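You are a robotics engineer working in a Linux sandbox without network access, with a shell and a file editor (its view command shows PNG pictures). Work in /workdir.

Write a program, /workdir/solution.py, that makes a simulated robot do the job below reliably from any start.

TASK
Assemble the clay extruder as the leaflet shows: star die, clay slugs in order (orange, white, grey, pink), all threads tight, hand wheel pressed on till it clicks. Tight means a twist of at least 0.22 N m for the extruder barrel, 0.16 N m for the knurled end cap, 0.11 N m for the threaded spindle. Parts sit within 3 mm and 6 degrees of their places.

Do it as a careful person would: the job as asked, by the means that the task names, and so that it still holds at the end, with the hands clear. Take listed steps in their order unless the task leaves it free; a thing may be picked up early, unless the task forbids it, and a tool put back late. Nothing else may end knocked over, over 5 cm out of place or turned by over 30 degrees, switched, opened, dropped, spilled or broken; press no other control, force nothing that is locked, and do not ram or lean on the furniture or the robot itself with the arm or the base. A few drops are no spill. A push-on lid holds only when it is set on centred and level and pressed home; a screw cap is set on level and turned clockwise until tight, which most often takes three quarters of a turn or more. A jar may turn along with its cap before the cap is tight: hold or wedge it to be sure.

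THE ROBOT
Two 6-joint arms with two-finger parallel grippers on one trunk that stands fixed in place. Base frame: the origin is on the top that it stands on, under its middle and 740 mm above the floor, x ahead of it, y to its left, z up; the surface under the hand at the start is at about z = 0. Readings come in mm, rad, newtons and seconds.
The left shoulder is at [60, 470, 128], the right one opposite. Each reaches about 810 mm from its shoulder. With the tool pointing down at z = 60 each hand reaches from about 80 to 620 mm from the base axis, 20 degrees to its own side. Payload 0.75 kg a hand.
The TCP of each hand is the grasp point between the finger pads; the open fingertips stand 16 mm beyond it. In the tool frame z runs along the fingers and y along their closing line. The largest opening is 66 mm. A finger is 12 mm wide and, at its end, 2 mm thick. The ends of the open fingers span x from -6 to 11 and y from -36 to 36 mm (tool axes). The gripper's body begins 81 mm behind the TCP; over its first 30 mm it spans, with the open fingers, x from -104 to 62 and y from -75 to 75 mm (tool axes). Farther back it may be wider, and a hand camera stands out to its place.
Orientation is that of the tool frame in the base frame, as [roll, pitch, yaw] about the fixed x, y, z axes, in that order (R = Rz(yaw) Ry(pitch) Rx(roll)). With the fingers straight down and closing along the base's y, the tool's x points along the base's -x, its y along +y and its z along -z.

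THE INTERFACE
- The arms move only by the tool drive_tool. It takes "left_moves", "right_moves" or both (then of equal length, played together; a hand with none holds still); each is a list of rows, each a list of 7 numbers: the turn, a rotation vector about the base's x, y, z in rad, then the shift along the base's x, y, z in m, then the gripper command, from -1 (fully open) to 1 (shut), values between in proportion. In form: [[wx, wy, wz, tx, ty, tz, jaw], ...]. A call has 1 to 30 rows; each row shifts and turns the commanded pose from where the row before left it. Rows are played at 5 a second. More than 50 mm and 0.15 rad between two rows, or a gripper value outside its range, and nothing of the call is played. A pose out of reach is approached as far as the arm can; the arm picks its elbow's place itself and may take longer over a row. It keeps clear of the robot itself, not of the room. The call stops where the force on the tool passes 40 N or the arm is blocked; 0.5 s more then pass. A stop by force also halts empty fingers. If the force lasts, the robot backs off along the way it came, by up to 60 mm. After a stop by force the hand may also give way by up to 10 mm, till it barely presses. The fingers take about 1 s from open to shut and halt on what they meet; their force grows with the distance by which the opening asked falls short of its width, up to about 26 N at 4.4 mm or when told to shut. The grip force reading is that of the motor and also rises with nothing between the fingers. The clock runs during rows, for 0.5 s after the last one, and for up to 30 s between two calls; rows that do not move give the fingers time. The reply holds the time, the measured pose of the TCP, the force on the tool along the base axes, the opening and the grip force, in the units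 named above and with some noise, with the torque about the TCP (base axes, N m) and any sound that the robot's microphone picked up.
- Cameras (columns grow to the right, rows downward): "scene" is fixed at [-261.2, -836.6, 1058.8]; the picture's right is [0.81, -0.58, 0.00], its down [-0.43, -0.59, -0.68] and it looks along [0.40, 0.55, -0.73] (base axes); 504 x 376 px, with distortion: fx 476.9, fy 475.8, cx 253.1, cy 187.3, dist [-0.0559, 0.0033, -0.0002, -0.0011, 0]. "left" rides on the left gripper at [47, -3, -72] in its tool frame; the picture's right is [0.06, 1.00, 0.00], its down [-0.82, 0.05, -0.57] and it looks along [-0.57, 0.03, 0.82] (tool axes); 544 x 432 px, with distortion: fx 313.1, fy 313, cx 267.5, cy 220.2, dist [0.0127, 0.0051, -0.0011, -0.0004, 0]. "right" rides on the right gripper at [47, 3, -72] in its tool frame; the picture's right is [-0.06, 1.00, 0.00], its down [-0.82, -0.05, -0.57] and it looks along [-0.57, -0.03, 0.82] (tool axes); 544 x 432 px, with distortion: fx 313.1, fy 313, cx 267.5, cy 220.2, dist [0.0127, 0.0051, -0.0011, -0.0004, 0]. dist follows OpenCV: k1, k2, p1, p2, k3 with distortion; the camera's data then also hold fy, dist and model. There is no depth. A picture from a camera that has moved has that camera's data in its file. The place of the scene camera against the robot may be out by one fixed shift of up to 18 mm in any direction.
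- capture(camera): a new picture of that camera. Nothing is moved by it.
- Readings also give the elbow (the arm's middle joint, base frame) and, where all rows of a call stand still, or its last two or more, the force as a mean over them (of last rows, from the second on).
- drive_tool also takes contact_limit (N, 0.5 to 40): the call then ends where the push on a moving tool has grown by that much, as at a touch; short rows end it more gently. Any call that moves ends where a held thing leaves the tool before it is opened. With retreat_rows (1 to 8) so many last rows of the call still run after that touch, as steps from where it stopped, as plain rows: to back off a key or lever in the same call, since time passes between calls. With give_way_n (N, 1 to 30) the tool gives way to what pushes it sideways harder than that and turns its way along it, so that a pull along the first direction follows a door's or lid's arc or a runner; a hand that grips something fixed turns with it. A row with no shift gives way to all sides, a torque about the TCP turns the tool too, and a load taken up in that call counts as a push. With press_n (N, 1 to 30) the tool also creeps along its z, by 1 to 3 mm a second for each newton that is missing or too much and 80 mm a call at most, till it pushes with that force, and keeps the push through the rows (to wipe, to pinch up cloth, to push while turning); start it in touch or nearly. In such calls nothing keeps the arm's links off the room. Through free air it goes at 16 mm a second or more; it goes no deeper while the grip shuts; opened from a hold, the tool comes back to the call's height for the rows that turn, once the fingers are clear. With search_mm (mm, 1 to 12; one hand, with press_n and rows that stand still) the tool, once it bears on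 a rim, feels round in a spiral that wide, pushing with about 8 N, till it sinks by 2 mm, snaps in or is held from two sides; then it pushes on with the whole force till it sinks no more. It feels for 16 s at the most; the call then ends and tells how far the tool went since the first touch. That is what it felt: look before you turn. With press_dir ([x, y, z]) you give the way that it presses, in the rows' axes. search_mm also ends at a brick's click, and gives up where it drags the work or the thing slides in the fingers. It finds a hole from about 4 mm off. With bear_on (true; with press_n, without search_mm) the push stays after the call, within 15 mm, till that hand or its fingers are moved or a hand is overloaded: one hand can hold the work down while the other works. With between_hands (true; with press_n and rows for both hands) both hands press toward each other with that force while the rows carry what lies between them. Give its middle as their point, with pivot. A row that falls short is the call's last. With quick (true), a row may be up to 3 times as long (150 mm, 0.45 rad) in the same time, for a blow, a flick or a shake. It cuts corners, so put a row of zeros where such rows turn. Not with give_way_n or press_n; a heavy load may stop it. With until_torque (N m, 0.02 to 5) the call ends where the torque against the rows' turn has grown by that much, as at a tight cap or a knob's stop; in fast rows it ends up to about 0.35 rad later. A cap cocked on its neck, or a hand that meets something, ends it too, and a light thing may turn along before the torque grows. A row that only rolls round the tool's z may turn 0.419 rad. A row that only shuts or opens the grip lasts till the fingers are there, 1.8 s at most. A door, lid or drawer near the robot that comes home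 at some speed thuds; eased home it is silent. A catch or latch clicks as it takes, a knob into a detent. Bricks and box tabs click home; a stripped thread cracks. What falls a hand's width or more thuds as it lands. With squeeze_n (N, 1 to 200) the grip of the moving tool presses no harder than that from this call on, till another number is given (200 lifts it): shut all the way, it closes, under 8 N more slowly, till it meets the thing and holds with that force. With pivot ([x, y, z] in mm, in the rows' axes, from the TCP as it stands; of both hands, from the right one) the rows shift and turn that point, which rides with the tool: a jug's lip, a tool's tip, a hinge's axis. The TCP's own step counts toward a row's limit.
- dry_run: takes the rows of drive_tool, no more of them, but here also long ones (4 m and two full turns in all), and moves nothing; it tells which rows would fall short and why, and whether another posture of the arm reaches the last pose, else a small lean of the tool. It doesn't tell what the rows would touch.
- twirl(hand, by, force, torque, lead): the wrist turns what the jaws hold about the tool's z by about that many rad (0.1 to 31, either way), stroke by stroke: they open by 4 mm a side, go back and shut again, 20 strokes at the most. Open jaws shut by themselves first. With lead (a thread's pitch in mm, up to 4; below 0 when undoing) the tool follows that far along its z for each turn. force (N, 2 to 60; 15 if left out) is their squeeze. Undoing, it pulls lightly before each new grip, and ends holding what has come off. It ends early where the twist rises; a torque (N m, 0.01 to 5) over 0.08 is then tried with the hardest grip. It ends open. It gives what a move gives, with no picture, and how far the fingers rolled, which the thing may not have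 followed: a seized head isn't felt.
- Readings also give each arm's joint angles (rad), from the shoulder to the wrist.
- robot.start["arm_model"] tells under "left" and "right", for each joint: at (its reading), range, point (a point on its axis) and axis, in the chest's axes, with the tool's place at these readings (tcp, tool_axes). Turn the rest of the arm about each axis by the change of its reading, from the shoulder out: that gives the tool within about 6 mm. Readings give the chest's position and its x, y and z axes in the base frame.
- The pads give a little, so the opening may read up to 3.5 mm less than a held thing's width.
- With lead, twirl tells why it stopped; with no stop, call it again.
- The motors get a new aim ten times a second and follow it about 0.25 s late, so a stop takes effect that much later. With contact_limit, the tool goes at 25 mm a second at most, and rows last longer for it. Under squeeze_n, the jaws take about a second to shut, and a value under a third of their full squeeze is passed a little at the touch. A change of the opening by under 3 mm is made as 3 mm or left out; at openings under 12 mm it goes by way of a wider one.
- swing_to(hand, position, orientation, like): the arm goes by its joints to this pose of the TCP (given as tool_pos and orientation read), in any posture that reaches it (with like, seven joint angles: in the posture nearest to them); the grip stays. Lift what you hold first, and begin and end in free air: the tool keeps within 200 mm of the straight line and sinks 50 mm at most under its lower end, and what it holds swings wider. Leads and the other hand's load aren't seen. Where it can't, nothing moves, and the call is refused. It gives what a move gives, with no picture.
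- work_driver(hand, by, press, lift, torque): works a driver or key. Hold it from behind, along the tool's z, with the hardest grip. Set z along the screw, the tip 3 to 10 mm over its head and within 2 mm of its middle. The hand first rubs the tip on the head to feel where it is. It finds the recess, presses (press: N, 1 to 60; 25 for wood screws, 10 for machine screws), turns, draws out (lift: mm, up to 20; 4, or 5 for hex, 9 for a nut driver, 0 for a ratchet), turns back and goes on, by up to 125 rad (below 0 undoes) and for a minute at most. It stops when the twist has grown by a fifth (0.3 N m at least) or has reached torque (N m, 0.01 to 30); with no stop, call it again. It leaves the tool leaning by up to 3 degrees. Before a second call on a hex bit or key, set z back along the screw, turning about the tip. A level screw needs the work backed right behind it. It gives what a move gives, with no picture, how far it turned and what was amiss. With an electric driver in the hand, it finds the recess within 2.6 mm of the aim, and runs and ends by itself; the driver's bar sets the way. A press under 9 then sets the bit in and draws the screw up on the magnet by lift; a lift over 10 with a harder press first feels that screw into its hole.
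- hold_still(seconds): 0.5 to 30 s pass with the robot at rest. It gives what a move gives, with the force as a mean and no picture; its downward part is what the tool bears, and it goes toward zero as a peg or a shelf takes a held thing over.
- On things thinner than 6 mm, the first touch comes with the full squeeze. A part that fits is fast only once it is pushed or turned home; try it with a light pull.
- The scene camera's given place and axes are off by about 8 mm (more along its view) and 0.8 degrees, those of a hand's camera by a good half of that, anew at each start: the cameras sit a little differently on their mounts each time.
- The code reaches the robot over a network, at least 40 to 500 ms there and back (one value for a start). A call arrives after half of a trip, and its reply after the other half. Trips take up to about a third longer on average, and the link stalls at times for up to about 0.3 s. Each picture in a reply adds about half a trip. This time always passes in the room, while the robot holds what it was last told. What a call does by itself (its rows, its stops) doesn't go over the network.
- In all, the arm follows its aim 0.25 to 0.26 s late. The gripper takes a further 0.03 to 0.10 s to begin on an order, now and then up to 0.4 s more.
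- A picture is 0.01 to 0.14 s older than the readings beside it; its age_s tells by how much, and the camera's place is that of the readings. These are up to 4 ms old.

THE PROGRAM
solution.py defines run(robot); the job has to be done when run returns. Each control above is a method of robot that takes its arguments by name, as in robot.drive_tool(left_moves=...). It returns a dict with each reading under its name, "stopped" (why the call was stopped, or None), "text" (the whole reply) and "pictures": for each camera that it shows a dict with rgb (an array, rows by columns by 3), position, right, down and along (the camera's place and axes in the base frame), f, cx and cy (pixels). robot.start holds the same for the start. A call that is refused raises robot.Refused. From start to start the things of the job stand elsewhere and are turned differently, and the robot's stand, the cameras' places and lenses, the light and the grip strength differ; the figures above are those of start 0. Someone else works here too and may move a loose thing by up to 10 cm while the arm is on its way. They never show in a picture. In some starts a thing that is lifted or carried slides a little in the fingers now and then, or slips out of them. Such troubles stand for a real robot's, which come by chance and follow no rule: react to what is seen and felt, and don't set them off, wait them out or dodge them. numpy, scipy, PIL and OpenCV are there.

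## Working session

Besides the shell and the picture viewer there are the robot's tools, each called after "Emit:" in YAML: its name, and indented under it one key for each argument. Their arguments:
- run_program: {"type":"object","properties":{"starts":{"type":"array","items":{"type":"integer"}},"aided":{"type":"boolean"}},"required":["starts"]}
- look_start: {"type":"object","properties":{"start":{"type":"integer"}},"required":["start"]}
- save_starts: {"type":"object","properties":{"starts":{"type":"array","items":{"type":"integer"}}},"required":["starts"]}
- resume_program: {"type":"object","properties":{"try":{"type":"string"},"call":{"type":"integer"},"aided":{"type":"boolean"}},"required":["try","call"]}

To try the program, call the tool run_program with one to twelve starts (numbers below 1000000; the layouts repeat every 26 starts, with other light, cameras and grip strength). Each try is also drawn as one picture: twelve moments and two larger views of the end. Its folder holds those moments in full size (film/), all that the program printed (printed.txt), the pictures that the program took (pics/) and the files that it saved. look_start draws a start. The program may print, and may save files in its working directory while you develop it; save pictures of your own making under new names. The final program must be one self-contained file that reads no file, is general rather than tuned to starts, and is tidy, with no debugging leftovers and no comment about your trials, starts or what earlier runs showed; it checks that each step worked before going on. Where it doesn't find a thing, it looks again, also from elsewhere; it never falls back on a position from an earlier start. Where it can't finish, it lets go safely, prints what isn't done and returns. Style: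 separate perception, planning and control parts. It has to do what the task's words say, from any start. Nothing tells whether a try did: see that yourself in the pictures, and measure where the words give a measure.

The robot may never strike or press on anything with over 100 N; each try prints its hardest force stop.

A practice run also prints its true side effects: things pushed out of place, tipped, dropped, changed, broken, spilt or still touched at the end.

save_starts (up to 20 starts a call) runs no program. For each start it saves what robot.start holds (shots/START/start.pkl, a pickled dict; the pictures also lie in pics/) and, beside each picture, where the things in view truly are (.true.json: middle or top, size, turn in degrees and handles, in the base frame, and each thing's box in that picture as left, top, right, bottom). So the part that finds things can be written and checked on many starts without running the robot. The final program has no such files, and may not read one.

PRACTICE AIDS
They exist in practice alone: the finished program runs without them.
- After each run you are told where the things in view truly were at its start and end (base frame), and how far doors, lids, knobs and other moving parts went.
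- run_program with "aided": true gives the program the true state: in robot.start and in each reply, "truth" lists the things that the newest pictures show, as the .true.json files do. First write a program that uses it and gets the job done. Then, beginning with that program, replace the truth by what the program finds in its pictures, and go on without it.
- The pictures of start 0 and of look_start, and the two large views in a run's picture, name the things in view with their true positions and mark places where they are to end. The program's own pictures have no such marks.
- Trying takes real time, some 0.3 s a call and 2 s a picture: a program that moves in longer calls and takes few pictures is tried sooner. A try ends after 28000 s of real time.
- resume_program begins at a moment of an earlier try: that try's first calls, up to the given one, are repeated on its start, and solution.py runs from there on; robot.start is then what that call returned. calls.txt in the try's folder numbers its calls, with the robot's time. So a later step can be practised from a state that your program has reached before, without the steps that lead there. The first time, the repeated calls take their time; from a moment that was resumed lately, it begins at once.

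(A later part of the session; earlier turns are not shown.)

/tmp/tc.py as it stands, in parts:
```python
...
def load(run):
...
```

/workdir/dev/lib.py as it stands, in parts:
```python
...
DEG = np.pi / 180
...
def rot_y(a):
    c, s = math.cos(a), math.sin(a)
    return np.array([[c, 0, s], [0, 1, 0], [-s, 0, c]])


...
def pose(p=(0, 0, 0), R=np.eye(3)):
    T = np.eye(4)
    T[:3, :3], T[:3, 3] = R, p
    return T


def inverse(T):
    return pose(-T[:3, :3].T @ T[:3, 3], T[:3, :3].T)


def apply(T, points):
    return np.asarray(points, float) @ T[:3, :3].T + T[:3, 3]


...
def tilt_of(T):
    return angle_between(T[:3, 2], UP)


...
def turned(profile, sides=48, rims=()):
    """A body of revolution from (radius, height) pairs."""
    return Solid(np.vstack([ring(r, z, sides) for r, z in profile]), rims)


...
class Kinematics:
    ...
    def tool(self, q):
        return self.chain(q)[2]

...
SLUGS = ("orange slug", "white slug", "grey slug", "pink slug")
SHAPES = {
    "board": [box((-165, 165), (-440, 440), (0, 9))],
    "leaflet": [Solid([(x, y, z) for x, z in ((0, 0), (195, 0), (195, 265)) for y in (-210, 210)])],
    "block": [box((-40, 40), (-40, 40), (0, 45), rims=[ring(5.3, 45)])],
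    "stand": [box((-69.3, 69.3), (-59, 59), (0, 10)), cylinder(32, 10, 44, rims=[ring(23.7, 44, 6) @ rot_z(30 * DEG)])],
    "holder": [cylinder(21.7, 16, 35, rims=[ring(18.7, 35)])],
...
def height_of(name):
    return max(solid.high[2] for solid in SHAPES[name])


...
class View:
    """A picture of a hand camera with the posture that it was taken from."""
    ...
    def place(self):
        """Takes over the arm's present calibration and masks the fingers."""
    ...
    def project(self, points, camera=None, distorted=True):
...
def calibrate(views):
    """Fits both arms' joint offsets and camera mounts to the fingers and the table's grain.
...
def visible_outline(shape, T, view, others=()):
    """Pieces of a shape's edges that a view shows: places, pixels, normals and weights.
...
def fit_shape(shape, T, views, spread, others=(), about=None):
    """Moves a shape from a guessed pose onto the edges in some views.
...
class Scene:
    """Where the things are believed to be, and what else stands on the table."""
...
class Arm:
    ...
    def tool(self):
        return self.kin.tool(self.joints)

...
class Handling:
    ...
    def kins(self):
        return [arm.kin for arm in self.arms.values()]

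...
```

View /workdir/runs/036_start0/film.png

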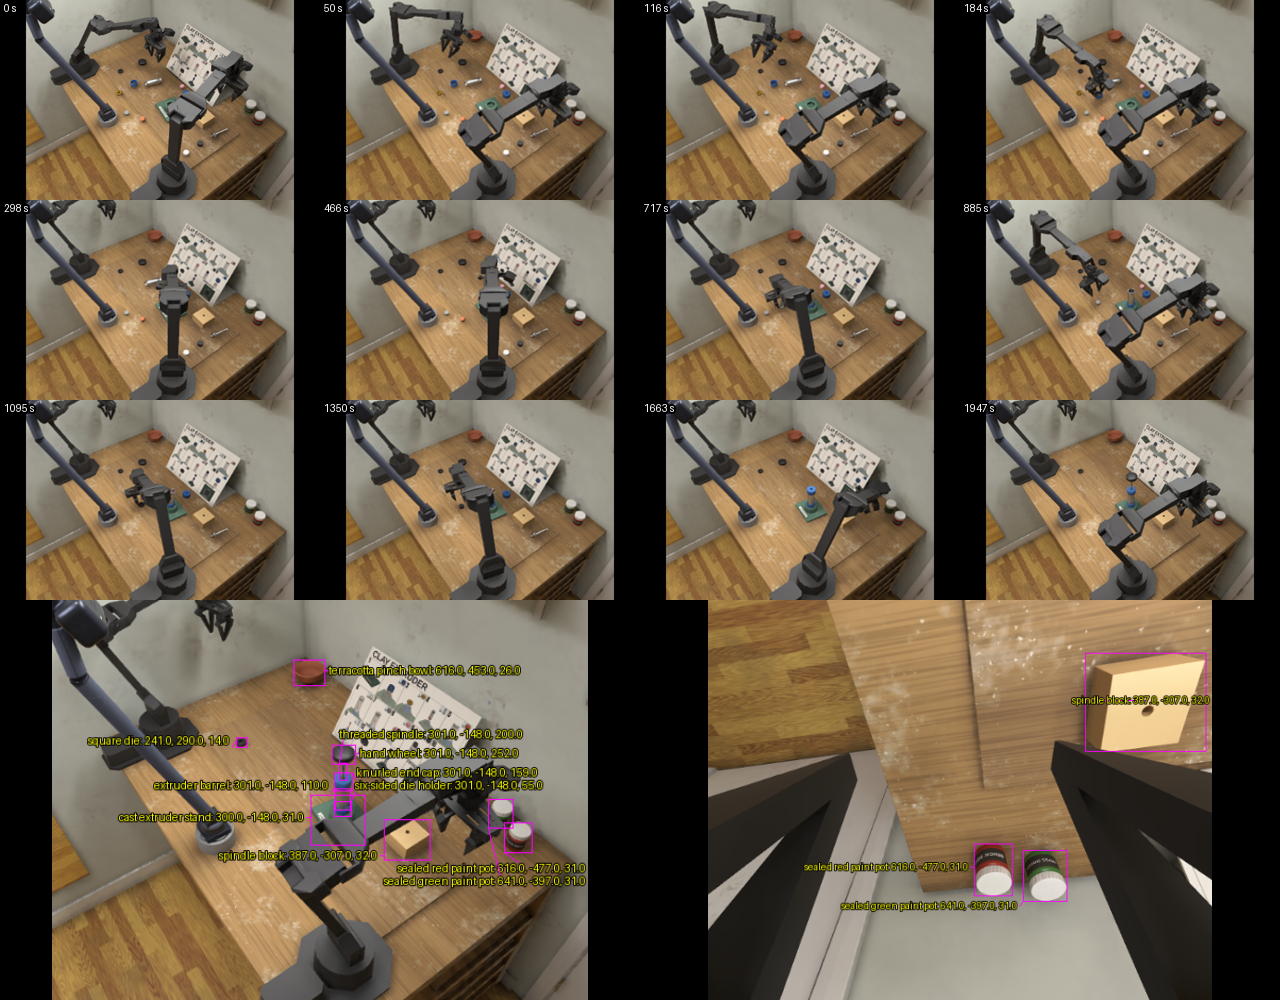

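```bash
cd /workdir/runs/036_start9; grep -v -e settle -e '^    fits' log.txt | cut -c1-200 | head -120
```

```text
FOUND shift [ 0.02 -3.45 -0.  ] stand q0.49 ; block q0.83 ; holder q0.76 ; cap q0.82 ; star die q0.75 ; square die q0.74 !![ 4. -1.  0.] at [245. 320.  14.]; piston q0.74 ; wheel q0.89 !![ 3. -2. -0.]
CHECKPOINT s01 call 34 t 32.6 cpu 19 20:20:22
DONE find the parts
slide [302.37  -3.38   8.89] [ 310.   -130.      8.89] ['pink slug']
relay pink slug tool [ 291.9 -160.9   29.5] tilt 0.0 yaw -132.0 held [ 1.5  0.  20.5] tilt 0.0 yaw 180.0 51
hover pink slug right [ 291.5 -164.    81.4] tilt 0.5 yaw -131.8 seen [ 289.4 -161.9    9.1] tilt 0.0 yaw 48.0 moved [-1.56  0.15  0.09] q 0.44 T[291, -160, 17] y-90 t0 [9, 25]
  TRUTH MOVED barrel [429.0, -23.0, 26.0] 90 -> [412.0, -33.0, 26.0] 90 calls 40 41
  gripped 26.2 3.9 held [ 2.2 -0.6 21.5] tilt 0.2 yaw 179.8 T[290, -160, 17] y-89 t0 [9, 25]
  TRUTH MOVED barrel [412.0, -33.0, 26.0] 90 -> [408.0, -35.0, 26.0] 90 calls 41 42
  in hand [ 3.3  0.1 16.4] tilt 0.8 yaw 179.7 [-0.01 -0.01 -1.  ] 0.51 opening 26.2 at [ 286.6 -166.    53.9] tilt 1.6 yaw 48.3 T[289, -162, 60] y-89 t1 [52, 68]
set down pink slug standing [ 290.  -280.    10.5] tilt 0.0 yaw 45.3 [ 292.2 -277.8   26.9] tilt 0.8 yaw -135.0
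  in hand [ 3.6  0.1 16.2] tilt 0.8 yaw 179.7 [-0.01 -0.   -1.  ] 0.52 opening 26.2 at [ 291.9 -276.8   44.7] tilt 0.8 yaw 45.3 T[295, -273, 50] y-92 t2 [41, 58]
slide [302.37  -3.38   8.89] [ 310.   -130.      8.89] []
hover stand right [302.6  -3.1 109.1] tilt 0.4 yaw 93.7 seen [301.9  -1.9   8.3] tilt 0.0 yaw 90.2 moved [-0.5   1.43 -0.56] q 0.59 T[301, 0, 31] y-90 t0 [9, 53]
  push 138.37060081359948 tool [297.5 -19.8  53.3] tilt 1.3 yaw 94.6 F [4.4, 15.9, -2.1] M [-0.06, 0.01, -0.1] op 0.0 [0.33 1.23]
  TRUTH MOVED stand [300.0, -4.0, 31.0] 0 -> [297.0, -29.0, 31.0] 0 calls 56 57
  push 121.32161319169455 tool [295.3 -45.4  55.6] tilt 0.7 yaw 94.3 F [1.2, 16.0, -3.1] M [-0.06, 0.0, -0.05] op 0.0 [-0.64  0.18]
  TRUTH MOVED stand [297.0, -29.0, 31.0] 0 -> [301.0, -52.0, 31.0] 0 calls 57 58
  push 95.84918586433002 tool [299.8 -68.5  56.5] tilt 0.7 yaw 94.3 F [-2.1, 15.6, -1.3] M [0.01, 0.06, -0.07] op 0.0 [-0.51  0.45]
  TRUTH MOVED stand [301.0, -52.0, 31.0] 0 -> [308.0, -80.0, 31.0] 0 calls 58 59
  push 72.54630836561431 tool [308.3 -96.9  57.7] tilt 0.2 yaw 93.5 F [-2.4, 14.5, 0.1] M [0.03, 0.1, -0.04] op 0.0 [0.16 0.14]
  TRUTH MOVED stand [308.0, -80.0, 31.0] 0 -> [314.0, -107.0, 31.0] 0 calls 59 60
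  push 43.7028132176191 tool [ 314.3 -124.7   58.5] tilt 1.3 yaw 93.4 F [0.2, 17.4, 1.5] M [0.08, -0.02, 0.04] op 0.0 [1.12 0.67]
  TRUTH MOVED stand [314.0, -107.0, 31.0] 0 -> [315.0, -121.0, 31.0] 0 calls 60 61
  push 15.547278008450352 tool [ 314.9 -138.9   59.3] tilt 0.7 yaw 93.5 F [0.9, 18.0, 3.3] M [0.02, 0.02, 0.03] op 0.0 [0.63 0.39]
  eased tool [ 320.9 -135.4   52.5] tilt 3.0 yaw 91.5 F [-3.2, -2.0, 4.1] M [-0.07, -0.02, 0.03] op 0.0 [-1.   -2.88]
FOUND shift [-0.23 -3.17 -0.  ] stand q0.73 
CHECKPOINT s02 call 69 t 150.7 cpu 20 20:21:31
DONE bring the stand within reach
relay holder tool [244.3 155.   46.2] tilt 0.0 yaw 120.0 held [ 1.5  0.  37. ] tilt 0.0 yaw 180.0 66.0
hover holder left [246.1 152.4 100.2] tilt 0.1 yaw 119.5 seen [243.2 155.7   8.9] tilt 0.0 yaw -60.0 moved [-0.38 -0.61 -0.34] q 0.71 T[241, 160, 27] y-90 t0 [9, 44]
  gripped 43.0 17.6 held [ 1.6  0.2 36.5] tilt 0.3 yaw -179.8 T[241, 160, 27] y-90 t0 [9, 44]
  in hand [ 1.4 -0.  36.8] tilt 0.7 yaw -179.8 [-0.01 -0.   -1.  ] 0.68 opening 43.0 at [242.2 159.9  49.6] tilt 1.4 yaw -60.4 T[240, 163, 69] y-90 t1 [51, 86]
  shine 804.2672424316406 27.816633224487305 0
  hex yaw 59.6 T[240, 163, 69] y-90 t1 [51, 86]
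set down holder standing [210.  20.   9.] tilt 0.0 yaw -75.2 [210.3  19.1  45.9] tilt 0.7 yaw 105.0
  in hand [ 1.4 -0.1 36.8] tilt 0.8 yaw -179.8 [-0.01  0.   -1.  ] 0.72 opening 43.0 at [211.3  19.7  40.2] tilt 0.2 yaw -74.7 T[210, 23, 59] y-105 t0 [41, 76]
hover holder right [209.8  20.   97.2] tilt 0.8 yaw -111.5 seen [208.1  21.7   8.2] tilt 0.0 yaw 68.8 moved [-0.17  2.38 -0.77] q 0.72 T[207, 23, 27] y-106 t0 [9, 44]
  gripped 43.0 18.2 held [ 2.   0.7 37. ] tilt 0.3 yaw -179.8 T[207, 23, 27] y-106 t0 [9, 44]
  in hand [ 0.9 -0.  35.9] tilt 0.2 yaw -179.6 [-0.  0. -1.] 0.71 opening 43.0 at [208.4  19.9  44.5] tilt 1.5 yaw 68.6 T[207, 22, 64] y-105 t1 [47, 82]
  shine 1281.3178176879883 0.0 36
  hex yaw 44.6 T[207, 22, 64] y-105 t1 [47, 82]
  in hand [ 0.9 -0.2 35.7] tilt 0.4 yaw 144.4 [-0.    0.01 -1.  ] 0.73 opening 43.0 at [299.5 -80.   87.5] tilt 1.3 yaw 65.3 T[299, -78, 107] y-145 t2 [88, 125]
  aim stand [ 314.  -122.9    8.9] tilt 0.0 yaw 95.2 moved [-0.59  0.66  0.73] 0.52 T[315, -121, 31] y-85 t0 [9, 53]
  in hand [ 0.8 -0.2 35.8] tilt 0.5 yaw 144.3 [ 0.    0.01 -1.  ] 0.70 opening 42.3 at [ 312.6 -123.3   61.7] tilt 0.3 yaw 66.0 T[313, -121, 80] y-140 t0 [63, 98]
  lowered tool [ 315.6 -123.2   90.5] tilt 0.7 yaw -149.8 F [0.0, 0.5, 0.8] M [-0.03, 0.03, -0.04] op 42.3
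  holder 12.548894953209505 tool [ 315.1 -123.1   85.3] tilt 1.0 yaw -149.9 F [-1.02, 0.53, 4.13] M [0.05, 0.0, -0.12] op 42.3
  gauge holder [ 0.58 -0.15 -1.53] was 0.0 0.81 T[315, -121, 55] y-146 t0 [37, 72]
CHECKPOINT s03 call 107 t 231.1 cpu 21 20:22:31
DONE seat the die holder
relay star die tool [194.8 217.2  27.2] tilt 0.0 yaw 120.0 held [ 1.5  0.  18.5] tilt 0.0 yaw 180.0 58
hover star die left [195.3 219.6  78.6] tilt 0.2 yaw 120.4 seen [193.9 218.5   8.5] tilt 0.0 yaw -60.0 moved [-0.18  0.02 -0.24] q 0.66 T[191, 222, 14] y146 t0 [9, 18]
  gripped 33.2 13.0 held [ 0.8 -0.6 17.8] tilt 0.3 yaw -179.9 T[192, 222, 13] y145 t0 [9, 18]
  in hand [ 0.5 -0.1 17.8] tilt 0.5 yaw 179.8 [-0.01  0.   -1.  ] 0.80 opening 33.2 at [193.8 221.7  52.5] tilt 0.9 yaw -59.6 T[191, 225, 58] y145 t0 [53, 63]
set down star die standing [190.   0.   9.] tilt 0.0 yaw -74.8 [190.2  -0.3  26.8] tilt 0.5 yaw 105.0
  in hand [ 0.5 -0.1 17.8] tilt 0.9 yaw 179.7 [-0.01  0.01 -1.  ] 0.76 opening 33.2 at [192.    1.5  35.6] tilt 0.9 yaw -74.8 T[191, 5, 41] y130 t0 [36, 46]
hover star die right [191.2   0.1  78.1] tilt 1.0 yaw -110.8 seen [189.9   2.3   8.5] tilt 0.0 yaw 69.2 moved [-0.24  1.32 -0.45] q 0.65 T[189, 4, 14] y130 t0 [9, 18]
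  gripped 33.2 12.3 held [ 1.4  0.2 18.2] tilt 0.2 yaw 179.7 T[190, 4, 14] y130 t0 [9, 18]
  #132 drive_tool {} STOPPED stopped in row 6 (right hand): the held thing left the tool; the commanded pose is now the measured one
TROUBLE put the star die in stopped in row 6 (right hand): the held thing left the tool; the commanded pose is now the measured one 
  in hand [-1.2  0.2 17.9] tilt 0.3 yaw 179.7 [ 0.01 -0.   -1.  ] 0.07 opening 25.5 at [190.1   2.2  46.2] tilt 0.9 yaw 69.4 T[190, 3, 14] y133 t0 [9, 18]
set down star die standing [ 190. -200.    9.] tilt 0.0 yaw 60.3 [ 189.6 -201.1   26.9] tilt 0.3 yaw -120.0
TROUBLE put the star die in the star die slipped out of the right hand 
FOUND shift [-0.44 -2.91 -0.  ] stand q0.73 ; block q0.82 ; cap q0.77 ; star die q0.77 ; square die q0.76 !![ 4. -2. -0.] at [244. 320.  14.]; piston q0.70 ; wheel q0.90 !![ 4. -3. -0.] at [456. 289. 
FOUND shift [-0.44 -2.91 -0.  ] spindle MISSING
FOUND shift [-0.58 -3.21 -0.  ] spindle q0.41 !![-2. -3.  0.] at [ 359. -380.   20.]
hover star die right [194.    0.2  78.5] tilt 0.7 yaw -107.9 seen [191.    0.7   8.4] tilt 0.0 yaw 72.0 moved [-0.01  1.19 -0.44] q 0.64 T[190, 3, 14] y133 t0 [9, 18]
  gripped 33.2 16.2 held [ 1.7 -1.  19. ] tilt 0.3 yaw -179.5 T[190, 3, 13] y133 t0 [9, 18]
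  in hand [ 1.2  0.  19.8] tilt 1.0 yaw -179.8 [-0.01 -0.02 -1.  ] 0.79 opening 33.2 at [190.1  -0.5  43.6] tilt 1.7 yaw 72.2 T[189, 1, 50] y133 t1 [45, 55]
  in hand [ 1.1 -0.  20. ] tilt 0.9 yaw -179.8 [-0.01 -0.01 -1.  ] 0.81 opening 33.2 at [277.7 -94.6 106.1] tilt 1.5 yaw 59.7 T[278, -93, 112] y120 t2 [107, 117]
  aim holder [ 314.8 -123.3   35.7] tilt 0.0 yaw 95.7 moved [ 0.56  0.65 -0.5 ] 0.80 T[315, -121, 55] y-146 t0 [37, 72]
  in hand [ 1.2  0.  19.8] tilt 1.0 yaw -179.8 [-0.01 -0.01 -1.  ] 0.79 opening 33.2 at [ 314.3 -124.    82. ] tilt 0.2 yaw 60.2 T[315, -122, 87] y121 t1 [82, 92]
  lowered tool [ 314.5 -122.2   90.3] tilt 1.2 yaw -119.7 F [0.0, 1.0, 1.4] M [-0.06, 0.01, 0.0] op 33.2
  TRUTH MOVED star die [315.0, -121.0, 76.0] 1 -> [314.0, -121.0, 59.0] 0 calls 256 257
  dropped star die T[314, -121, 59] y122 t0 [54, 63]
CHECKPOINT s04 call 260 t 527.0 cpu 37 20:25:59
DONE put the star die in
relay barrel tool [414.2 -50.7  32.5] tilt 35.1 yaw -61.2 held [-46.1   0.   39.4] tilt 55.0 yaw 180.0 58
hover barrel right [429.7 -75.6  77.8] tilt 35.0 yaw -61.4 seen [385.6   2.4  25.4] tilt 89.2 yaw 118.9 moved [ 0.51  0.16 -1.4 ] q 0.56 T[408, -35, 26] y-150 t90 [7, 46]
  gripped 32.5 24.6 held [-45.2  -0.5  39.6] tilt 55.2 yaw -179.9 T[405, -37, 26] y-151 t90 [6, 46]
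  in hand [-45.4  -1.1  37.2] tilt 56.0 yaw 179.8 [ 0.83  0.02 -0.56] 0.45 opening 32.5 at [382.8   0.5  60.5] tilt 89.9 yaw 30.6 T[404, -37, 62] y-151 t90 [41, 82]
set down barrel standing [ 190. -200.    9.] tilt 0.0 yaw 104.4 [ 189.  -194.7   67.4] tilt 56.0 yaw -73.7
  in hand [-45.   -0.9  37. ] tilt 55.1 yaw -179.9 [ 0.82  0.02 -0.57] 0.52 opening 32.5 at [ 191.9 -197.4   52.1] tilt 0.3 yaw 105.2 T[193, -197, 99] y-175 t179 [51, 147]
hover barrel right [ 189.7 -196.3  152.4] tilt 0.2 yaw -111.5 seen [ 188.6 -199.5    9.3] tilt 0.0 yaw 68.4 moved [-0.55 -0.8   0.3 ] q 0.23 T[190, -198, 57] y-175 t180 [9, 104]
FOUND shift [-0.3  -2.44 -0.  ] barrel q0.31 !![ -48. -233.   -0.] at [ 142. -433.   57.]
relay barrel tool [ 147.3 -430.7   70.4] tilt 45.0 yaw -156.0 held [-39.4   0.   47.4] tilt 45.0 yaw 180.0 58
hover barrel right [ 182.1 -412.3  107.4] tilt 44.8 yaw -156.2 seen [ 140.4 -435.6   -0. ] tilt 0.0 yaw 0.0 moved [-1.74 -2.63 -9.04] q 0.14 T[190, -198, 57] y-175 t180 [9, 104]
TROUBLE screw the barrel tight something holds the right hand 35 mm off its place 
FOUND shift [-0.22 -2.66 -0.  ] stand q0.73 ; block q0.84 ; cap q0.78 ; square die q0.77 !![ 3. -2. -0.] at [244. 320.  14.]; piston q0.74 ; wheel q0.89 !![ 3. -4. -0.] at [456. 289.  19.]; barrel q0.
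FOUND shift [-0.22 -2.66 -0.  ] spindle MISSING
FOUND shift [-0.33 -2.66 -0.  ] spindle q0.44 !![-1. -4. -5.] at [ 361. -380.   15.]
relay barrel tool [ 509.  -566.7   25.8] tilt 29.2 yaw 174.5 held [-46.1   0.   39.4] tilt 55.0 yaw 180.0 58
hover barrel right [ 483.  -564.    71.6] tilt 28.8 yaw 174.7 seen [ 568.4 -579.3   13.6] tilt 83.9 yaw -10.3 moved [ 0.15 -7.16 -0.27] q 0.07 T[190, -198, 57] y-175 t180 [9, 104]
FOUND shift [-0.33 -2.66 -0.  ] barrel q0.27 !![ 427. -208.  -38.] at [ 616. -408.   19.]
relay barrel tool [ 608.8 -424.5   21.6] tilt 34.0 yaw 65.0 held [52.1  0.  39.4] tilt 55.0 yaw 180.0 58
hover barrel right [ 595.8 -454.2   65.7] tilt 33.9 yaw 64.7 seen [ 641.7 -367.5   18.7] tilt 89.7 yaw -137.7 moved [ 5.29 -2.22  0.56] q 0.15 T[190, -198, 57] y-175 t180 [9, 104]
  gripped 49.0 23.4 held [52.9  0.9 38.8] tilt 54.7 yaw 179.9 T[190, -198, 57] y-175 t180 [9, 104]
TROUBLE screw the barrel tight the fingers closed to 49 mm, which is not the width of the barrel 
FOUND shift [-0.33 -2.75 -0.  ] stand q0.73 ; block q0.83 ; cap q0.81 ; square die q0.75 !![ 4. -2. -0.] at [244. 320.  14.]; piston q0.73 ; wheel q0.88 !![ 3. -3. -0.] at [456. 289.  19.]; barrel MIS
FOUND shift [ 0.1  -2.75 -0.  ] barrel q0.30 !![516. 468. -43.] at [706. 267.  14.]; spindle q0.26 !![ 286. -185.   -9.] at [ 648. -562.   11.]
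TROUBLE screw the barrel tight no hand can take the barrel where it lies 
FOUND shift [-0.58 -2.7  -0.  ] stand q0.73 ; block q0.85 ; cap q0.83 ; square die q0.81 !![ 4. -2. -0.] at [244. 320.  14.]; piston q0.71 ; wheel q0.88 !![ 4. -3. -0.] at [456. 289.  19.]; barrel MIS
FOUND shift [-0.34 -2.7  -0.  ] barrel q0.38 !![ 331. -366.  -38.] at [ 521. -567.   19.]
relay barrel tool [ 508.6 -566.2   26.1] tilt 29.7 yaw 175.1 held [-46.1   0.   39.4] tilt 55.0 yaw 180.0 58
hover barrel right [ 482.7 -562.9   71.3] tilt 29.4 yaw 175.2 seen [ 568.4 -579.5   14.9] tilt 85.0 yaw -11.5 moved [ 0.35 -8.39  0.2 ] q 0.07 T[190, -198, 57] y-175 t180 [9, 104]
FOUND shift [-0.34 -2.7  -0.  ] barrel q0.30 !![ 436. -215.  -36.] at [ 626. -416.   21.]
relay barrel tool [ 615.7 -424.5   25.9] tilt 38.7 yaw -140.6 held [-46.1   0.   39.4] tilt 55.0 yaw 180.0 58
hover barrel right [ 587.3 -448.3   67.4] tilt 38.4 yaw -140.7 seen [ 665.1 -393.    24.6] tilt 85.6 yaw -141.2 moved [ 2.63 -7.15  0.49] q 0.07 T[190, -198, 57] y-175 t180 [9, 104]
  gripped 49.3 24.2 held [-46.1   0.8  39.7] tilt 54.7 yaw 179.5 T[190, -198, 57] y-175 t180 [9, 104]
TROUBLE screw the barrel tight the fingers closed to 49 mm, which is not the width of the barrel 
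END {'holder': ([314.0, -121.0, 55.0], 0), 'star die': ([314.0, -121.0, 59.0], 0), 'orange slug': ([118.0, -206.0, 8.0], 0), 'white slug': ([214.0, -141.0, 17.0], 0), 'grey slug': ([197.0, -365.0, 17.
```

```bash
cd /workdir/dev; cat data.py c.py td.py geo2.py m.py; ls ../runs/036_start0/*.pkl | xargs -n1 basename | tr '\n' ' '; du -sh ../runs/036_start0 ../runs/036_start0/*/
```

```text
import sys,os,pickle,time; sys.path.insert(0,'/workdir/dev')
from lib import *
np.set_printoptions(precision=2,suppress=True,linewidth=200)
SHORT={'cast extruder stand':'stand','six-sided die holder':'holder','orange clay slug':'orange slug','white clay slug':'white slug','grey clay slug':'grey slug','pink clay slug':'pink slug','extruder piston':'piston','extruder barrel':'barrel','knurled end cap':'cap','threaded spindle':'spindle','hand wheel':'wheel','extruder ware board':'board','spindle block':'block','clay extruder leaflet':'leaflet'}
def load(run,fresh=False):
    d=f'/workdir/runs/{run}'
    start,out=pickle.load(open(d+'/survey.pkl','rb'))
    kins={s:Kinematics(s,start) for s in SIDES}
    views=[View(p,kins[s],q,o) for s,p,q,o,t in out]
    if fresh or not os.path.exists(d+'/cal.pkl'):
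        pts=calibrate(views); pickle.dump(({s:(k.offsets,k.mount) for s,k in kins.items()},pts),open(d+'/cal.pkl','wb'))
    cal,pts=pickle.load(open(d+'/cal.pkl','rb'))
    for s,k in kins.items(): k.offsets,k.mount=cal[s]
    for v in views: v.place()
    truth={}
    for t in [start.get('truth')]+[o[4] for o in out]:
        if t:
            for th in (t if isinstance(t,list) else t['things']): truth[SHORT.get(th['name'],th['name'])]=th
    close={}
    if os.path.exists(d+'/close.pkl'):
        for s,p,q,o,t,n in pickle.load(open(d+'/close.pkl','rb')): close.setdefault(SHORT.get(n,n),[]).append(View(p,kins[s],q,o))
    return dict(start=start,kins=kins,views=views,truth=truth,close=close,specks=pts)
def crop(v,c,half=40,size=300,draw=None):
    uv=v.project(np.array(c,float)); s=size/2/(half*v.focal[0]/np.linalg.norm(v.eye-c))
    M=np.array([[-s,0,size/2+s*uv[0]],[0,-s,size/2+s*uv[1]]])
    im=cv2.warpAffine(v.rgb[...,::-1],M,(size,size),flags=cv2.INTER_CUBIC)
    if draw is not None:
        for p in draw: cv2.circle(im,tuple(np.round((M@[*p,1])*16).astype(int)),12,(0,0,255),-1,cv2.LINE_AA,4)
    return im
def sheet(ims,cols,out='/workdir/out/a.png'):
    while len(ims)%cols: ims.append(ims[0]*0)
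    cv2.imwrite(out,np.vstack([np.hstack(ims[i:i+cols]) for i in range(0,len(ims),cols)]))
RUNS=['009_start%d'%i for i in (0,3,7,9,12,16)]
def true_pose(n,th):
    c=np.array(th['centre'],float); h=th['size'][2]
    R=rot_z(th['yaw']*DEG)
    return pose(c-[0,0,h/2],R)
def load_view(f):
    label,pic,kd,q,o,items=pickle.load(open(f,'rb')); k=Kinematics.__new__(Kinematics); k.__dict__.update(kd)
    return label,View(pic,k,q,o),items
import cv2,glob,numpy as np,sys
fs=sys.argv[2:]; n=int(sys.argv[1])
ims=[cv2.resize(cv2.imread(f)[300:864,220:940],None,fx=.5,fy=.5,interpolation=cv2.INTER_AREA) for f in fs]
for i,f in zip(ims,fs): cv2.putText(i,f.split('/')[-1][:-4],(5,15),0,0.5,(0,255,255),1)
while len(ims)%n: ims.append(ims[0]*0)
cv2.imwrite('/workdir/out/a.png',np.vstack([np.hstack(ims[i:i+n]) for i in range(0,len(ims),n)]))
import sys,glob; sys.path.insert(0,'/workdir/dev')
from data import *
def check(sc,truth):
    names=[n for n in truth if n in TINTS and n!='leaflet']
    d={n:sc.middle(n)-truth[n]['centre'] for n in names if n in sc.poses}
    sh=np.median(list(d.values()),0)*[1,1,0]; o=[]
    for n in names:
        if n not in d: o.append(n+' MISSING'); continue
        e=d[n]-sh; t=np.degrees(tilt_of(sc.poses[n])); tt=truth[n]['tilt']; bad=np.linalg.norm(e)>3.5 or min(abs(t-tt),abs(180-t-tt))>5
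        if bad or sc.quality.get(n,1)<0.45: o.append('%s%s q%.2f %s'%('!!' if bad else '',n,sc.quality.get(n,0),'%s t%d/%d'%(np.round(e),t,tt) if bad else ''))
    for n,off in (('board',0),('leaflet',97)):
        if n in truth: o.append('%s %s y%.1f'%(n,np.round((apply(sc.poses[n],[off,0,0])-truth[n]['centre']-sh)[:2]),np.degrees(yaw_of(sc.poses[n]))-truth[n]['yaw']-90))
    return '; '.join(o)
if __name__=='__main__':
  runs=sys.argv[1:] or sorted(os.path.basename(os.path.dirname(f)) for f in glob.glob('/workdir/runs/*/survey.pkl'))
  for run in runs:
    D=load(run); V=D['views']; sc=Scene(); t0=time.time()
    sc.poses['board']=find_board(D['specks'],V); sc.poses['leaflet']=find_leaflet(V); t1=time.time()
    find_things(sc,V,[n for n in TINTS if n!='leaflet']); t2=time.time(); sc.clutter=find_clutter(sc,V)
    print(run,'%.0f+%.0fs'%(t1-t0,t2-t1),check(sc,D['truth']),np.array(sc.lights),len(sc.clutter)//3,flush=True)
    pickle.dump(sc,open(f'/workdir/runs/{run}/scene.pkl','wb'))
import sys,glob; sys.path.insert(0,'/workdir/dev')
from data import *
def search(f,p,cases,spread,steps=(1,0.5,0.25),fixed=()):
    p=np.array(p,float)
    def score(p,keep=False):
        s=f(p); tot=0
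        for c in cases:
            T,sc=fit_shape(s,c[0],c[1],spread,about=pose(apply(c[0],c[2]),c[0][:3,:3])); tot+=sc
            if keep: c[0]=T
        return tot/len(cases)
    for step in steps:
        score(p,True); cur=score(p)
        for i in range(len(p)):
            if i in fixed: continue
            for sg in (1,-1):
                moved=False
                while True:
                    q=p.copy(); q[i]+=sg*step; s=score(q)
                    if s<=cur: break
                    p,cur,moved=q,s,True
                if moved: break
        print(p,round(cur,3),flush=True)
    return p
if __name__=='__main__':
    f=lambda p:[turned([(p[0]-p[5],0),(p[0],p[5]*1.5),(p[0],p[1])]),cylinder(p[3],p[1],p[2]),turned([(p[4],p[2]),(p[4],108-p[6]*1.5),(p[4]-p[6],108)])]
    p=[4.8,82,96,14,4.2,1,0.7]; cases=[]
    for r in RUNS:
        D=load(r); th=D['truth']['spindle']
        if 'spindle' not in D['close']: continue
        V=D['close']['spindle']; c=np.array(th['centre'],float)+[3,0,0]
        V=V+best_views([v for v in D['views'] if v.kin is V[0].kin],c,2)
        best=max((fit_shape(f(p),pose(c,rot_z(y*DEG)@rot_y(84*DEG))@pose([0,0,-54]),V,(5,5,0.5,0,1,8),about=pose(c,rot_z(y*DEG))) for y in range(0,360,15)),key=lambda r:r[1])
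        print(r,best[1]); cases.append([best[0],V,[0,0,60]])
    for n in (2,3,5):
        _,v,items=load_view('/workdir/runs/028_start0/v%03d.pkl'%n); T0=load_view('/workdir/runs/028_start0/v002.pkl'); held=inverse(T0[1].tool)@T0[2][0][1]
        T=v.tool@pose([3,0,5],rot_y(np.pi+54*DEG)@rot_z(0))@pose([0,0,-88])
        if apply(inverse(v.tool)@T,[0,0,0])[0]>0: T=v.tool@pose([3,0,5],rot_y(np.pi-54*DEG))@pose([0,0,-88])
        T,s=fit_shape(f(p),T,[v],(2,1,2,2,2,2),about=v.tool); print(s); cases.append([T,[v],[0,0,88]])
    p=search(f,p,cases,(.7,.7,.7,.7,.7,0))
    sheet([crop(V[0],apply(T,[0,0,c[2]]),62 if c[2]<80 else 24,450,visible_outline(f(p),T,V[0])[1]) for T,V,c in cases],4)
    for T,V,c in cases[-3:]: print(inverse(V[0].tool)@T)
import sys,cv2,numpy as np
# usage: m.py out cols scale files...
out,cols,sc=sys.argv[1],int(sys.argv[2]),float(sys.argv[3])
ims=[]
for f in sys.argv[4:]:
    rot=f.endswith('@'); f=f.rstrip('@')
    im=cv2.imread(f)
    if rot: im=im[::-1,::-1].copy()
    im=cv2.resize(im,None,fx=sc,fy=sc,interpolation=cv2.INTER_CUBIC if sc>1 else cv2.INTER_AREA)
    cv2.putText(im,'/'.join(f.split('/')[-1:]),(5,15),0,0.5,(0,255,255),1)
    ims.append(im)
H=max(i.shape[0] for i in ims);W=max(i.shape[1] for i in ims)
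ims=[np.pad(i,((0,H-i.shape[0]),(0,W-i.shape[1]),(0,0))) for i in ims]
while len(ims)%cols: ims.append(np.zeros_like(ims[0]))
cv2.imwrite(out,np.vstack([np.hstack(ims[i:i+cols]) for i in range(0,len(ims),cols)]))
v004_hover_holder.pkl v005_held_holder.pkl v006_held_holder.pkl v007_hover_holder.pkl v008_held_holder.pkl v009_held_holder.pkl v010_aim_holder.pkl v011_held_holder.pkl v012_gauge_holder.pkl v013_hover_star_die.pkl v014_held_star_die.pkl v015_held_star_die.pkl v016_hover_star_die.pkl v017_held_star_die.pkl v018_held_star_die.pkl v019_aim_star_die.pkl v020_held_star_die.pkl v021_peek_star_die.pkl v022_hover_barrel.pkl v023_held_barrel.pkl v024_held_barrel.pkl v025_hover_barrel.pkl v026_held_barrel.pkl v027_held_barrel.pkl v028_aim_barrel.pkl v029_held_barrel.pkl v030_gauge_barrel.pkl v031_gauge_barrel.pkl v032_gauge_barrel.pkl v033_gauge_barrel.pkl v034_gauge_barrel.pkl v035_hover_orange_slug.pkl v036_hover_orange_slug.pkl v037_held_orange_slug.pkl v038_held_orange_slug.pkl v039_hover_orange_slug.pkl v040_hover_orange_slug.pkl v041_held_orange_slug.pkl v042_held_orange_slug.pkl v043_hover_orange_slug.pkl v044_held_orange_slug.pkl v045_held_orange_slug.pkl v046_hover_orange_slug.pkl v047_held_orange_slug.pkl v048_held_orange_slug.pkl v049_hover_orange_slug.pkl v050_held_orange_slug.pkl v051_held_orange_slug.pkl v052_aim_orange_slug.pkl v053_held_orange_slug.pkl v054_peek_orange_slug.pkl v055_hover_white_slug.pkl v057_hover_white_slug.pkl v058_held_white_slug.pkl v059_held_white_slug.pkl v060_hover_white_slug.pkl v061_held_white_slug.pkl v062_held_white_slug.pkl v063_hover_white_slug.pkl v064_held_white_slug.pkl v065_held_white_slug.pkl v066_hover_white_slug.pkl v067_held_white_slug.pkl v068_held_white_slug.pkl v069_hover_white_slug.pkl v070_held_white_slug.pkl v071_held_white_slug.pkl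 v072_aim_white_slug.pkl v073_held_white_slug.pkl v074_peek_white_slug.pkl v075_hover_grey_slug.pkl v076_held_grey_slug.pkl v077_held_grey_slug.pkl v078_hover_grey_slug.pkl v079_held_grey_slug.pkl v080_held_grey_slug.pkl v081_hover_grey_slug.pkl v082_held_grey_slug.pkl v083_held_grey_slug.pkl v084_hover_grey_slug.pkl v085_held_grey_slug.pkl v086_held_grey_slug.pkl v087_aim_grey_slug.pkl v088_held_grey_slug.pkl v089_peek_grey_slug.pkl v090_hover_pink_slug.pkl v091_held_pink_slug.pkl v092_held_pink_slug.pkl v093_hover_pink_slug.pkl v094_held_pink_slug.pkl v095_held_pink_slug.pkl v096_hover_pink_slug.pkl v097_held_pink_slug.pkl v098_held_pink_slug.pkl v099_aim_pink_slug.pkl v100_held_pink_slug.pkl v101_peek_pink_slug.pkl v102_hover_piston.pkl v103_held_piston.pkl v104_held_piston.pkl v105_hover_piston.pkl v106_held_piston.pkl v107_held_piston.pkl v108_hover_piston.pkl v109_held_piston.pkl v110_held_piston.pkl v111_hover_piston.pkl v112_held_piston.pkl v113_held_piston.pkl v114_hover_piston.pkl v115_held_piston.pkl v116_held_piston.pkl v117_hover_piston.pkl v118_held_piston.pkl v119_held_piston.pkl v120_hover_piston.pkl v121_held_piston.pkl v122_held_piston.pkl v123_aim_piston.pkl v124_held_piston.pkl v125_held_piston.pkl v127_hover_piston.pkl v128_held_piston.pkl v129_held_piston.pkl v130_hover_piston.pkl v131_held_piston.pkl v132_held_piston.pkl v133_hover_piston.pkl v134_held_piston.pkl v135_held_piston.pkl v136_hover_piston.pkl v137_held_piston.pkl v138_held_piston.pkl v139_aim_piston.pkl v140_held_piston.pkl v141_peek_piston.pkl v142_hover_cap.pkl v143_held_cap.pkl v144_held_cap.pkl v145_aim_cap.pkl v146_held_cap.pkl v147_held_cap.pkl v149_hover_cap.pkl v150_held_cap.pkl v151_held_cap.pkl v152_aim_cap.pkl v153_held_cap.pkl v154_gauge_cap.pkl v155_gauge_cap.pkl v156_gauge_cap.pkl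 v157_gauge_cap.pkl v158_gauge_cap.pkl v159_hover_spindle.pkl v160_held_spindle.pkl v161_held_spindle.pkl v162_aim_spindle.pkl v163_held_spindle.pkl v164_hover_spindle.pkl v165_held_spindle.pkl v166_held_spindle.pkl v167_aim_spindle.pkl v168_held_spindle.pkl v169_gauge_spindle.pkl v170_gauge_spindle.pkl v171_gauge_spindle.pkl v172_gauge_spindle.pkl v173_gauge_spindle.pkl v174_gauge_spindle.pkl v175_hover_wheel.pkl v176_held_wheel.pkl v177_held_wheel.pkl v178_hover_wheel.pkl v179_held_wheel.pkl v180_held_wheel.pkl v181_aim_wheel.pkl v182_held_wheel.pkl v183_gauge_wheel.pkl w001_survey.pkl w002_again.pkl w003_again.pkl w056_near.pkl w126_recover.pkl w148_recover.pkl 150M	../runs/036_start0
```

```bash
cd /workdir/dev; cat > data.py <<'EOF'
import sys,os,pickle,time,glob; sys.path.insert(0,'/workdir/dev')
from lib import *
np.set_printoptions(precision=2,suppress=True,linewidth=200)
def mk(c,d): o=c.__new__(c); o.__dict__.update(d); return o
def dec(pic):
    pic=dict(pic)
    if pic['rgb'].ndim<3: pic['rgb']=cv2.imdecode(pic['rgb'],1)
    return pic
def lv(f):
    """label, view, items, truth"""
    if not f.startswith('/'): f=glob.glob('/workdir/runs/'+f+'*.pkl')[0]
    label,pic,kd,q,o,items,truth=pickle.load(open(f,'rb'))
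    return label,View(dec(pic),mk(Kinematics,kd),q,o),items,truth
def lw(f):
    """views, kins, scene, truth; a first survey gets calibrated (cached)"""
    if not f.startswith('/'): f=glob.glob('/workdir/runs/'+f+'*.pkl')[0]
    start,out,kd,sd,truth=pickle.load(open(f,'rb')); kins={s:mk(Kinematics,d) for s,d in kd.items()}
    views=[View(dec(p),kins[s],q,o) for s,p,q,o in out]; sc=Scene(); sc.__dict__.update(sd)
    if f.endswith('survey.pkl'):
        c=f[:-4]+'.cal'
        if not os.path.exists(c):
            pts=calibrate(views); pickle.dump(({s:(k.offsets,k.mount) for s,k in kins.items()},pts),open(c,'wb'))
        cal,pts=pickle.load(open(c,'rb'))
        for s,k in kins.items(): k.offsets,k.mount=cal[s]
        for v in views: v.place()
        sc.specks=pts
    return views,kins,sc,truth
def crop(v,c,half=40,size=300,draw=None,text=None):
    uv=v.project(np.array(c,float)); s=size/2/(half*v.focal[0]/np.linalg.norm(v.eye-c))
    M=np.array([[-s,0,size/2+s*uv[0]],[0,-s,size/2+s*uv[1]]])
    im=cv2.warpAffine(v.rgb[...,::-1],M,(size,size),flags=cv2.INTER_CUBIC)
    if draw is not None:
        for p in draw: cv2.circle(im,tuple(np.round((M@[*p,1])*16).astype(int)),12,(0,0,255),-1,cv2.LINE_AA,4)
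    if text: cv2.putText(im,text,(3,13),0,0.45,(0,255,255),1)
    return im
def sheet(ims,cols,out='/workdir/out/a.png'):
    while len(ims)%cols: ims.append(ims[0]*0)
    cv2.imwrite(out,np.vstack([np.hstack(ims[i:i+cols]) for i in range(0,len(ims),cols)]))
def name_of(label): return label.split('_',1)[1].replace('_',' ')
EOF
cat > c.py <<'EOF'
# c.py cols size half draw RUN n n n [RUN n n]
from data import *
cols,size,half,draw=map(int,sys.argv[1:5]); ims=[]
for a in sys.argv[5:]:
    if '_start' in a: run=a; continue
    label,v,items,truth=lv('%s/v%03d'%(run,int(a))); n,T=items[-1]
    c=apply(T,[0,0,height_of(n)/2])
    if n in('barrel','spindle') and half<50: c=apply(T,[0,0,height_of(n)-15])
    if label.startswith('peek'): c=v.eye-[0,0,95]
    ims.append(crop(v,c,half,size,np.vstack([visible_outline(SHAPES[n],T,v)[1] for n,T in items]) if draw else None,a+' '+label))
sheet(ims,cols)
EOF
python3 c.py 4 340 24 0 036_start0 38 41 44 49 91 76 102 103 112 115 143 149
```

```text
(no output)
```

View /workdir/out/a.png

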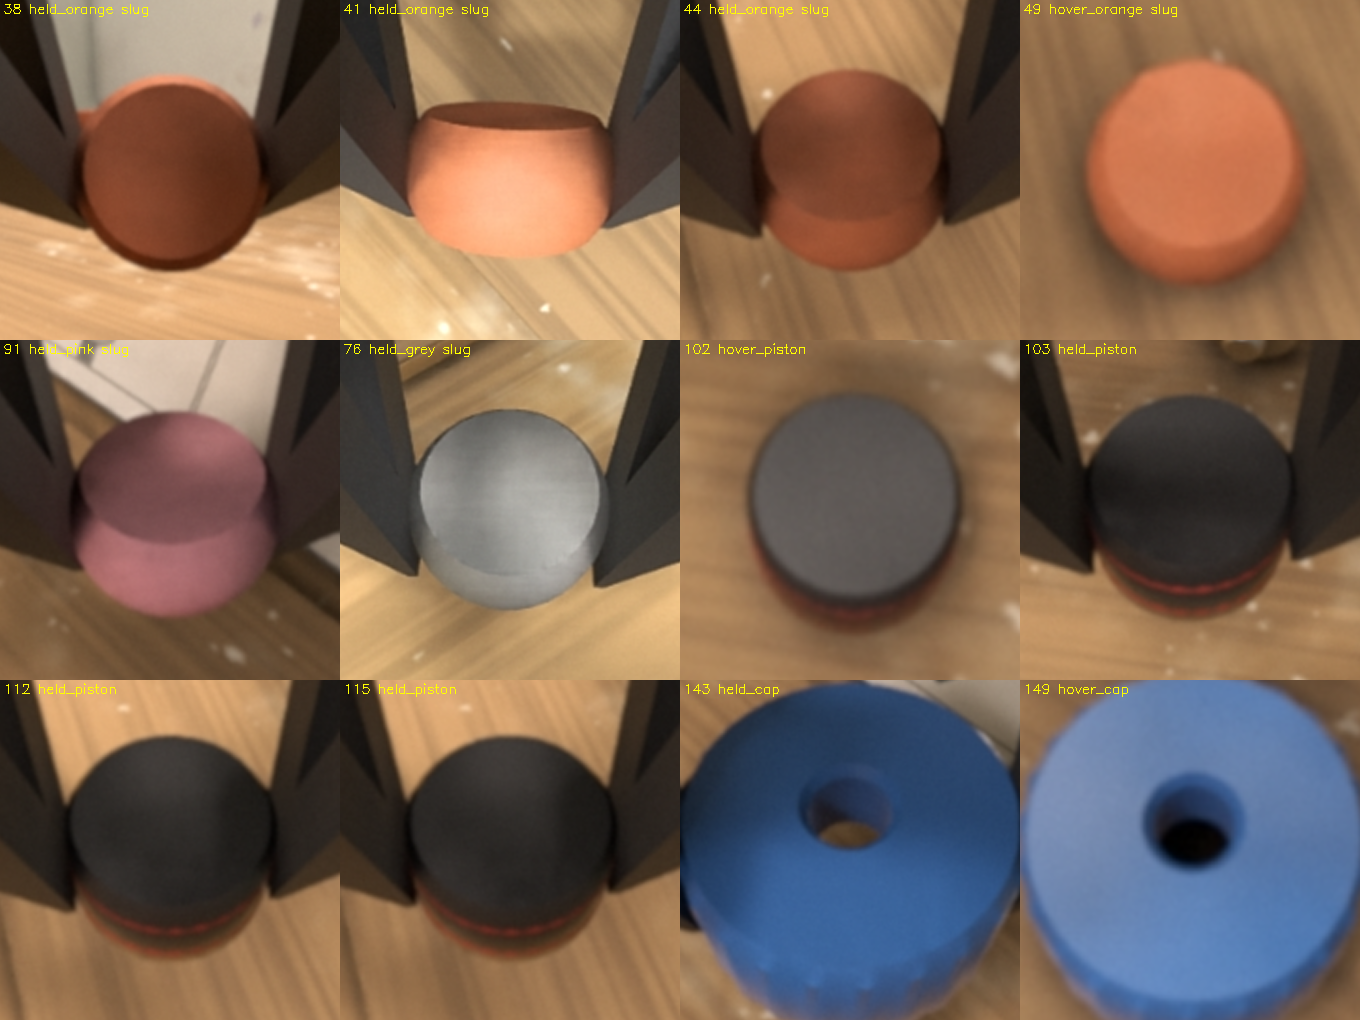

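```bash
cd /workdir/dev; cat > geo3.py <<'EOF'
from data import *
import re
def cases_for(names,runs):
    out=[]
    for run in runs:
        files=sorted(glob.glob('/workdir/runs/%s/v*.pkl'%run))
        lines=[l for l in open('/workdir/runs/%s/log.txt'%run) if re.match(r'hover|  gripped|  in hand|  aim|  gauge|  dropped',l)]
        i=0; g=None
        for l in lines:
            if 'gripped' in l:
                m=re.search(r'held \[(.*?)\] tilt (\S+)',l); g=(np.array(m[1].split(),float),float(m[2])); continue
            f=files[i]; i+=1; n=name_of(os.path.basename(f)[5:-4]); gg,g=g,None
            if n not in names: continue
            label,v,items,truth=lv(f); T=items[-1][1]; th=truth[n]
            if label.startswith('hover') and th['tilt'] in (0,180) and tilt_of(T)<5*DEG and np.linalg.norm(T[:2,3]-th['centre'][:2])<9:
                T=pose([*T[:2,3],th['foot_top_z'][0]]); out.append([T,[v],(1,1,0.15,0,0,0),'hover'])
            elif label.startswith('held') and gg is not None and gg[1]<1:
                out.append([v.tool@pose([gg[0][0],0,gg[0][2]],rot_y(np.pi)),[v],(1.5,0.5,0.15,0.15,0.15,0),'held'])
    return out
def search(f,p,cases,steps=(0.6,0.3,0.15),fixed=()):
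    p=np.array(p,float)
    def score(p):
        s=f(p); return np.mean([fit_shape(s,c[0],c[1],c[2],about=pose(c[0][:3,3],c[0][:3,:3]))[1] for c in cases])
    cur=score(p); print(len(cases),p,cur)
    for step in steps:
        for i in range(len(p)):
            if i in fixed: continue
            for sg in (1,-1):
                moved=False
                while True:
                    q=p.copy(); q[i]+=sg*step; s=score(q)
                    if s<=cur: break
                    p,cur,moved=q,s,True
                if moved: break
        print(p,round(cur,3),flush=True)
    return p
def view(s,cases,half=24,size=340,cols=4,h=8):
    ims=[]
    for c in cases:
        T=fit_shape(s,c[0],c[1],c[2],about=pose(c[0][:3,3],c[0][:3,:3]))[0]
        ims.append(crop(c[1][0],apply(T,[0,0,h]),half,size,visible_outline(s,T,c[1][0])[1]))
    sheet(ims,cols)
def free(s,cases):
    for c in cases:
        if c[3]=='held':
            v=c[1][0]; T,q=fit_shape(s,c[0],c[1],(4,.5,5,2,10,2),about=v.tool@pose([3,0,8]))
            print('%s %.1f q%.2f'%((inverse(c[0])@T)[:3,3],np.degrees(tilt_of(inverse(c[0])@T)),q),end='; ')
    print()
R=['036_start0','036_start9']
if __name__=='__main__':
    print({n:t['size'] for n,t in lv('036_start0/v004')[3].items()})
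    C=cases_for(SLUGS,R)
    f=lambda p:[turned([(p[0],0),(p[1],p[3]/4),(p[2],p[3]/2),(p[1],p[3]*.75),(p[0],p[3])])]
    p=search(f,[12,13.4,13.9,16],C); free(f(p),C); view(f(p),C[:3]+C[-5:])
EOF
time python3 geo3.py
```

```text
{'stand': [140.0, 120.0, 44.0], 'holder': [44.0, 46.0, 35.0], 'star die': [34.0, 34.0, 9.0], 'orange slug': [27.0, 27.0, 16.0], 'white slug': [27.0, 27.0, 16.0], 'grey slug': [27.0, 27.0, 16.0], 'pink slug': [27.0, 27.0, 16.0], 'piston': [28.0, 28.0, 18.0], 'barrel': [34.0, 34.0, 95.0], 'cap': [45.0, 45.0, 23.0], 'spindle': [28.0, 28.0, 108.0], 'wheel': [54.0, 54.0, 19.0], 'board': [880.0, 330.0, 9.0], 'block': [80.0, 80.0, 45.0], 'leaflet': [420.0, 193.0, 265.0], 'sealed red paint pot': [52.0, 52.0, 62.0], 'sealed green paint pot': [52.0, 52.0, 62.0], 'square die': [34.0, 34.0, 9.0], 'terracotta pinch bowl': [110.0, 107.0, 51.0]}
29 [12.  13.4 13.9 16. ] 0.3936744222416348
[12.6 14.  14.5 16. ] 0.55
[12.6 14.3 14.5 16. ] 0.559
[12.45 14.3  14.8  16.  ] 0.581
[ 0.68 -0.03  0.16] 1.5 q0.72; [ 1.03 -0.02  0.64] 1.2 q0.69; [ 1.95 -0.06 -0.7 ] 0.1 q0.71; [3.12 0.02 0.83] 0.7 q0.58; [ 0.97  0.01 -0.35] 0.6 q0.52; [ 1.45 -0.1   1.25] 0.9 q0.59; [ 2.05 -0.16  0.28] 0.6 q0.52; [ 2.15  0.01 -1.04] 1.2 q0.51; [-0.26  0.04 -4.43] 10.4 q0.76; [ 1.44 -0.02  2.21] 0.6 q0.68; [ 2.48 -0.06 -2.72] 0.3 q0.64; [ 1.9  -0.12  0.48] 0.6 q0.54; [ 2.42 -0.09 -0.42] 0.3 q0.54; [ 1.41 -0.19  1.14] 1.0 q0.52; 
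real	0m4.557s
user	0m4.628s
sys	0m0.360s
```

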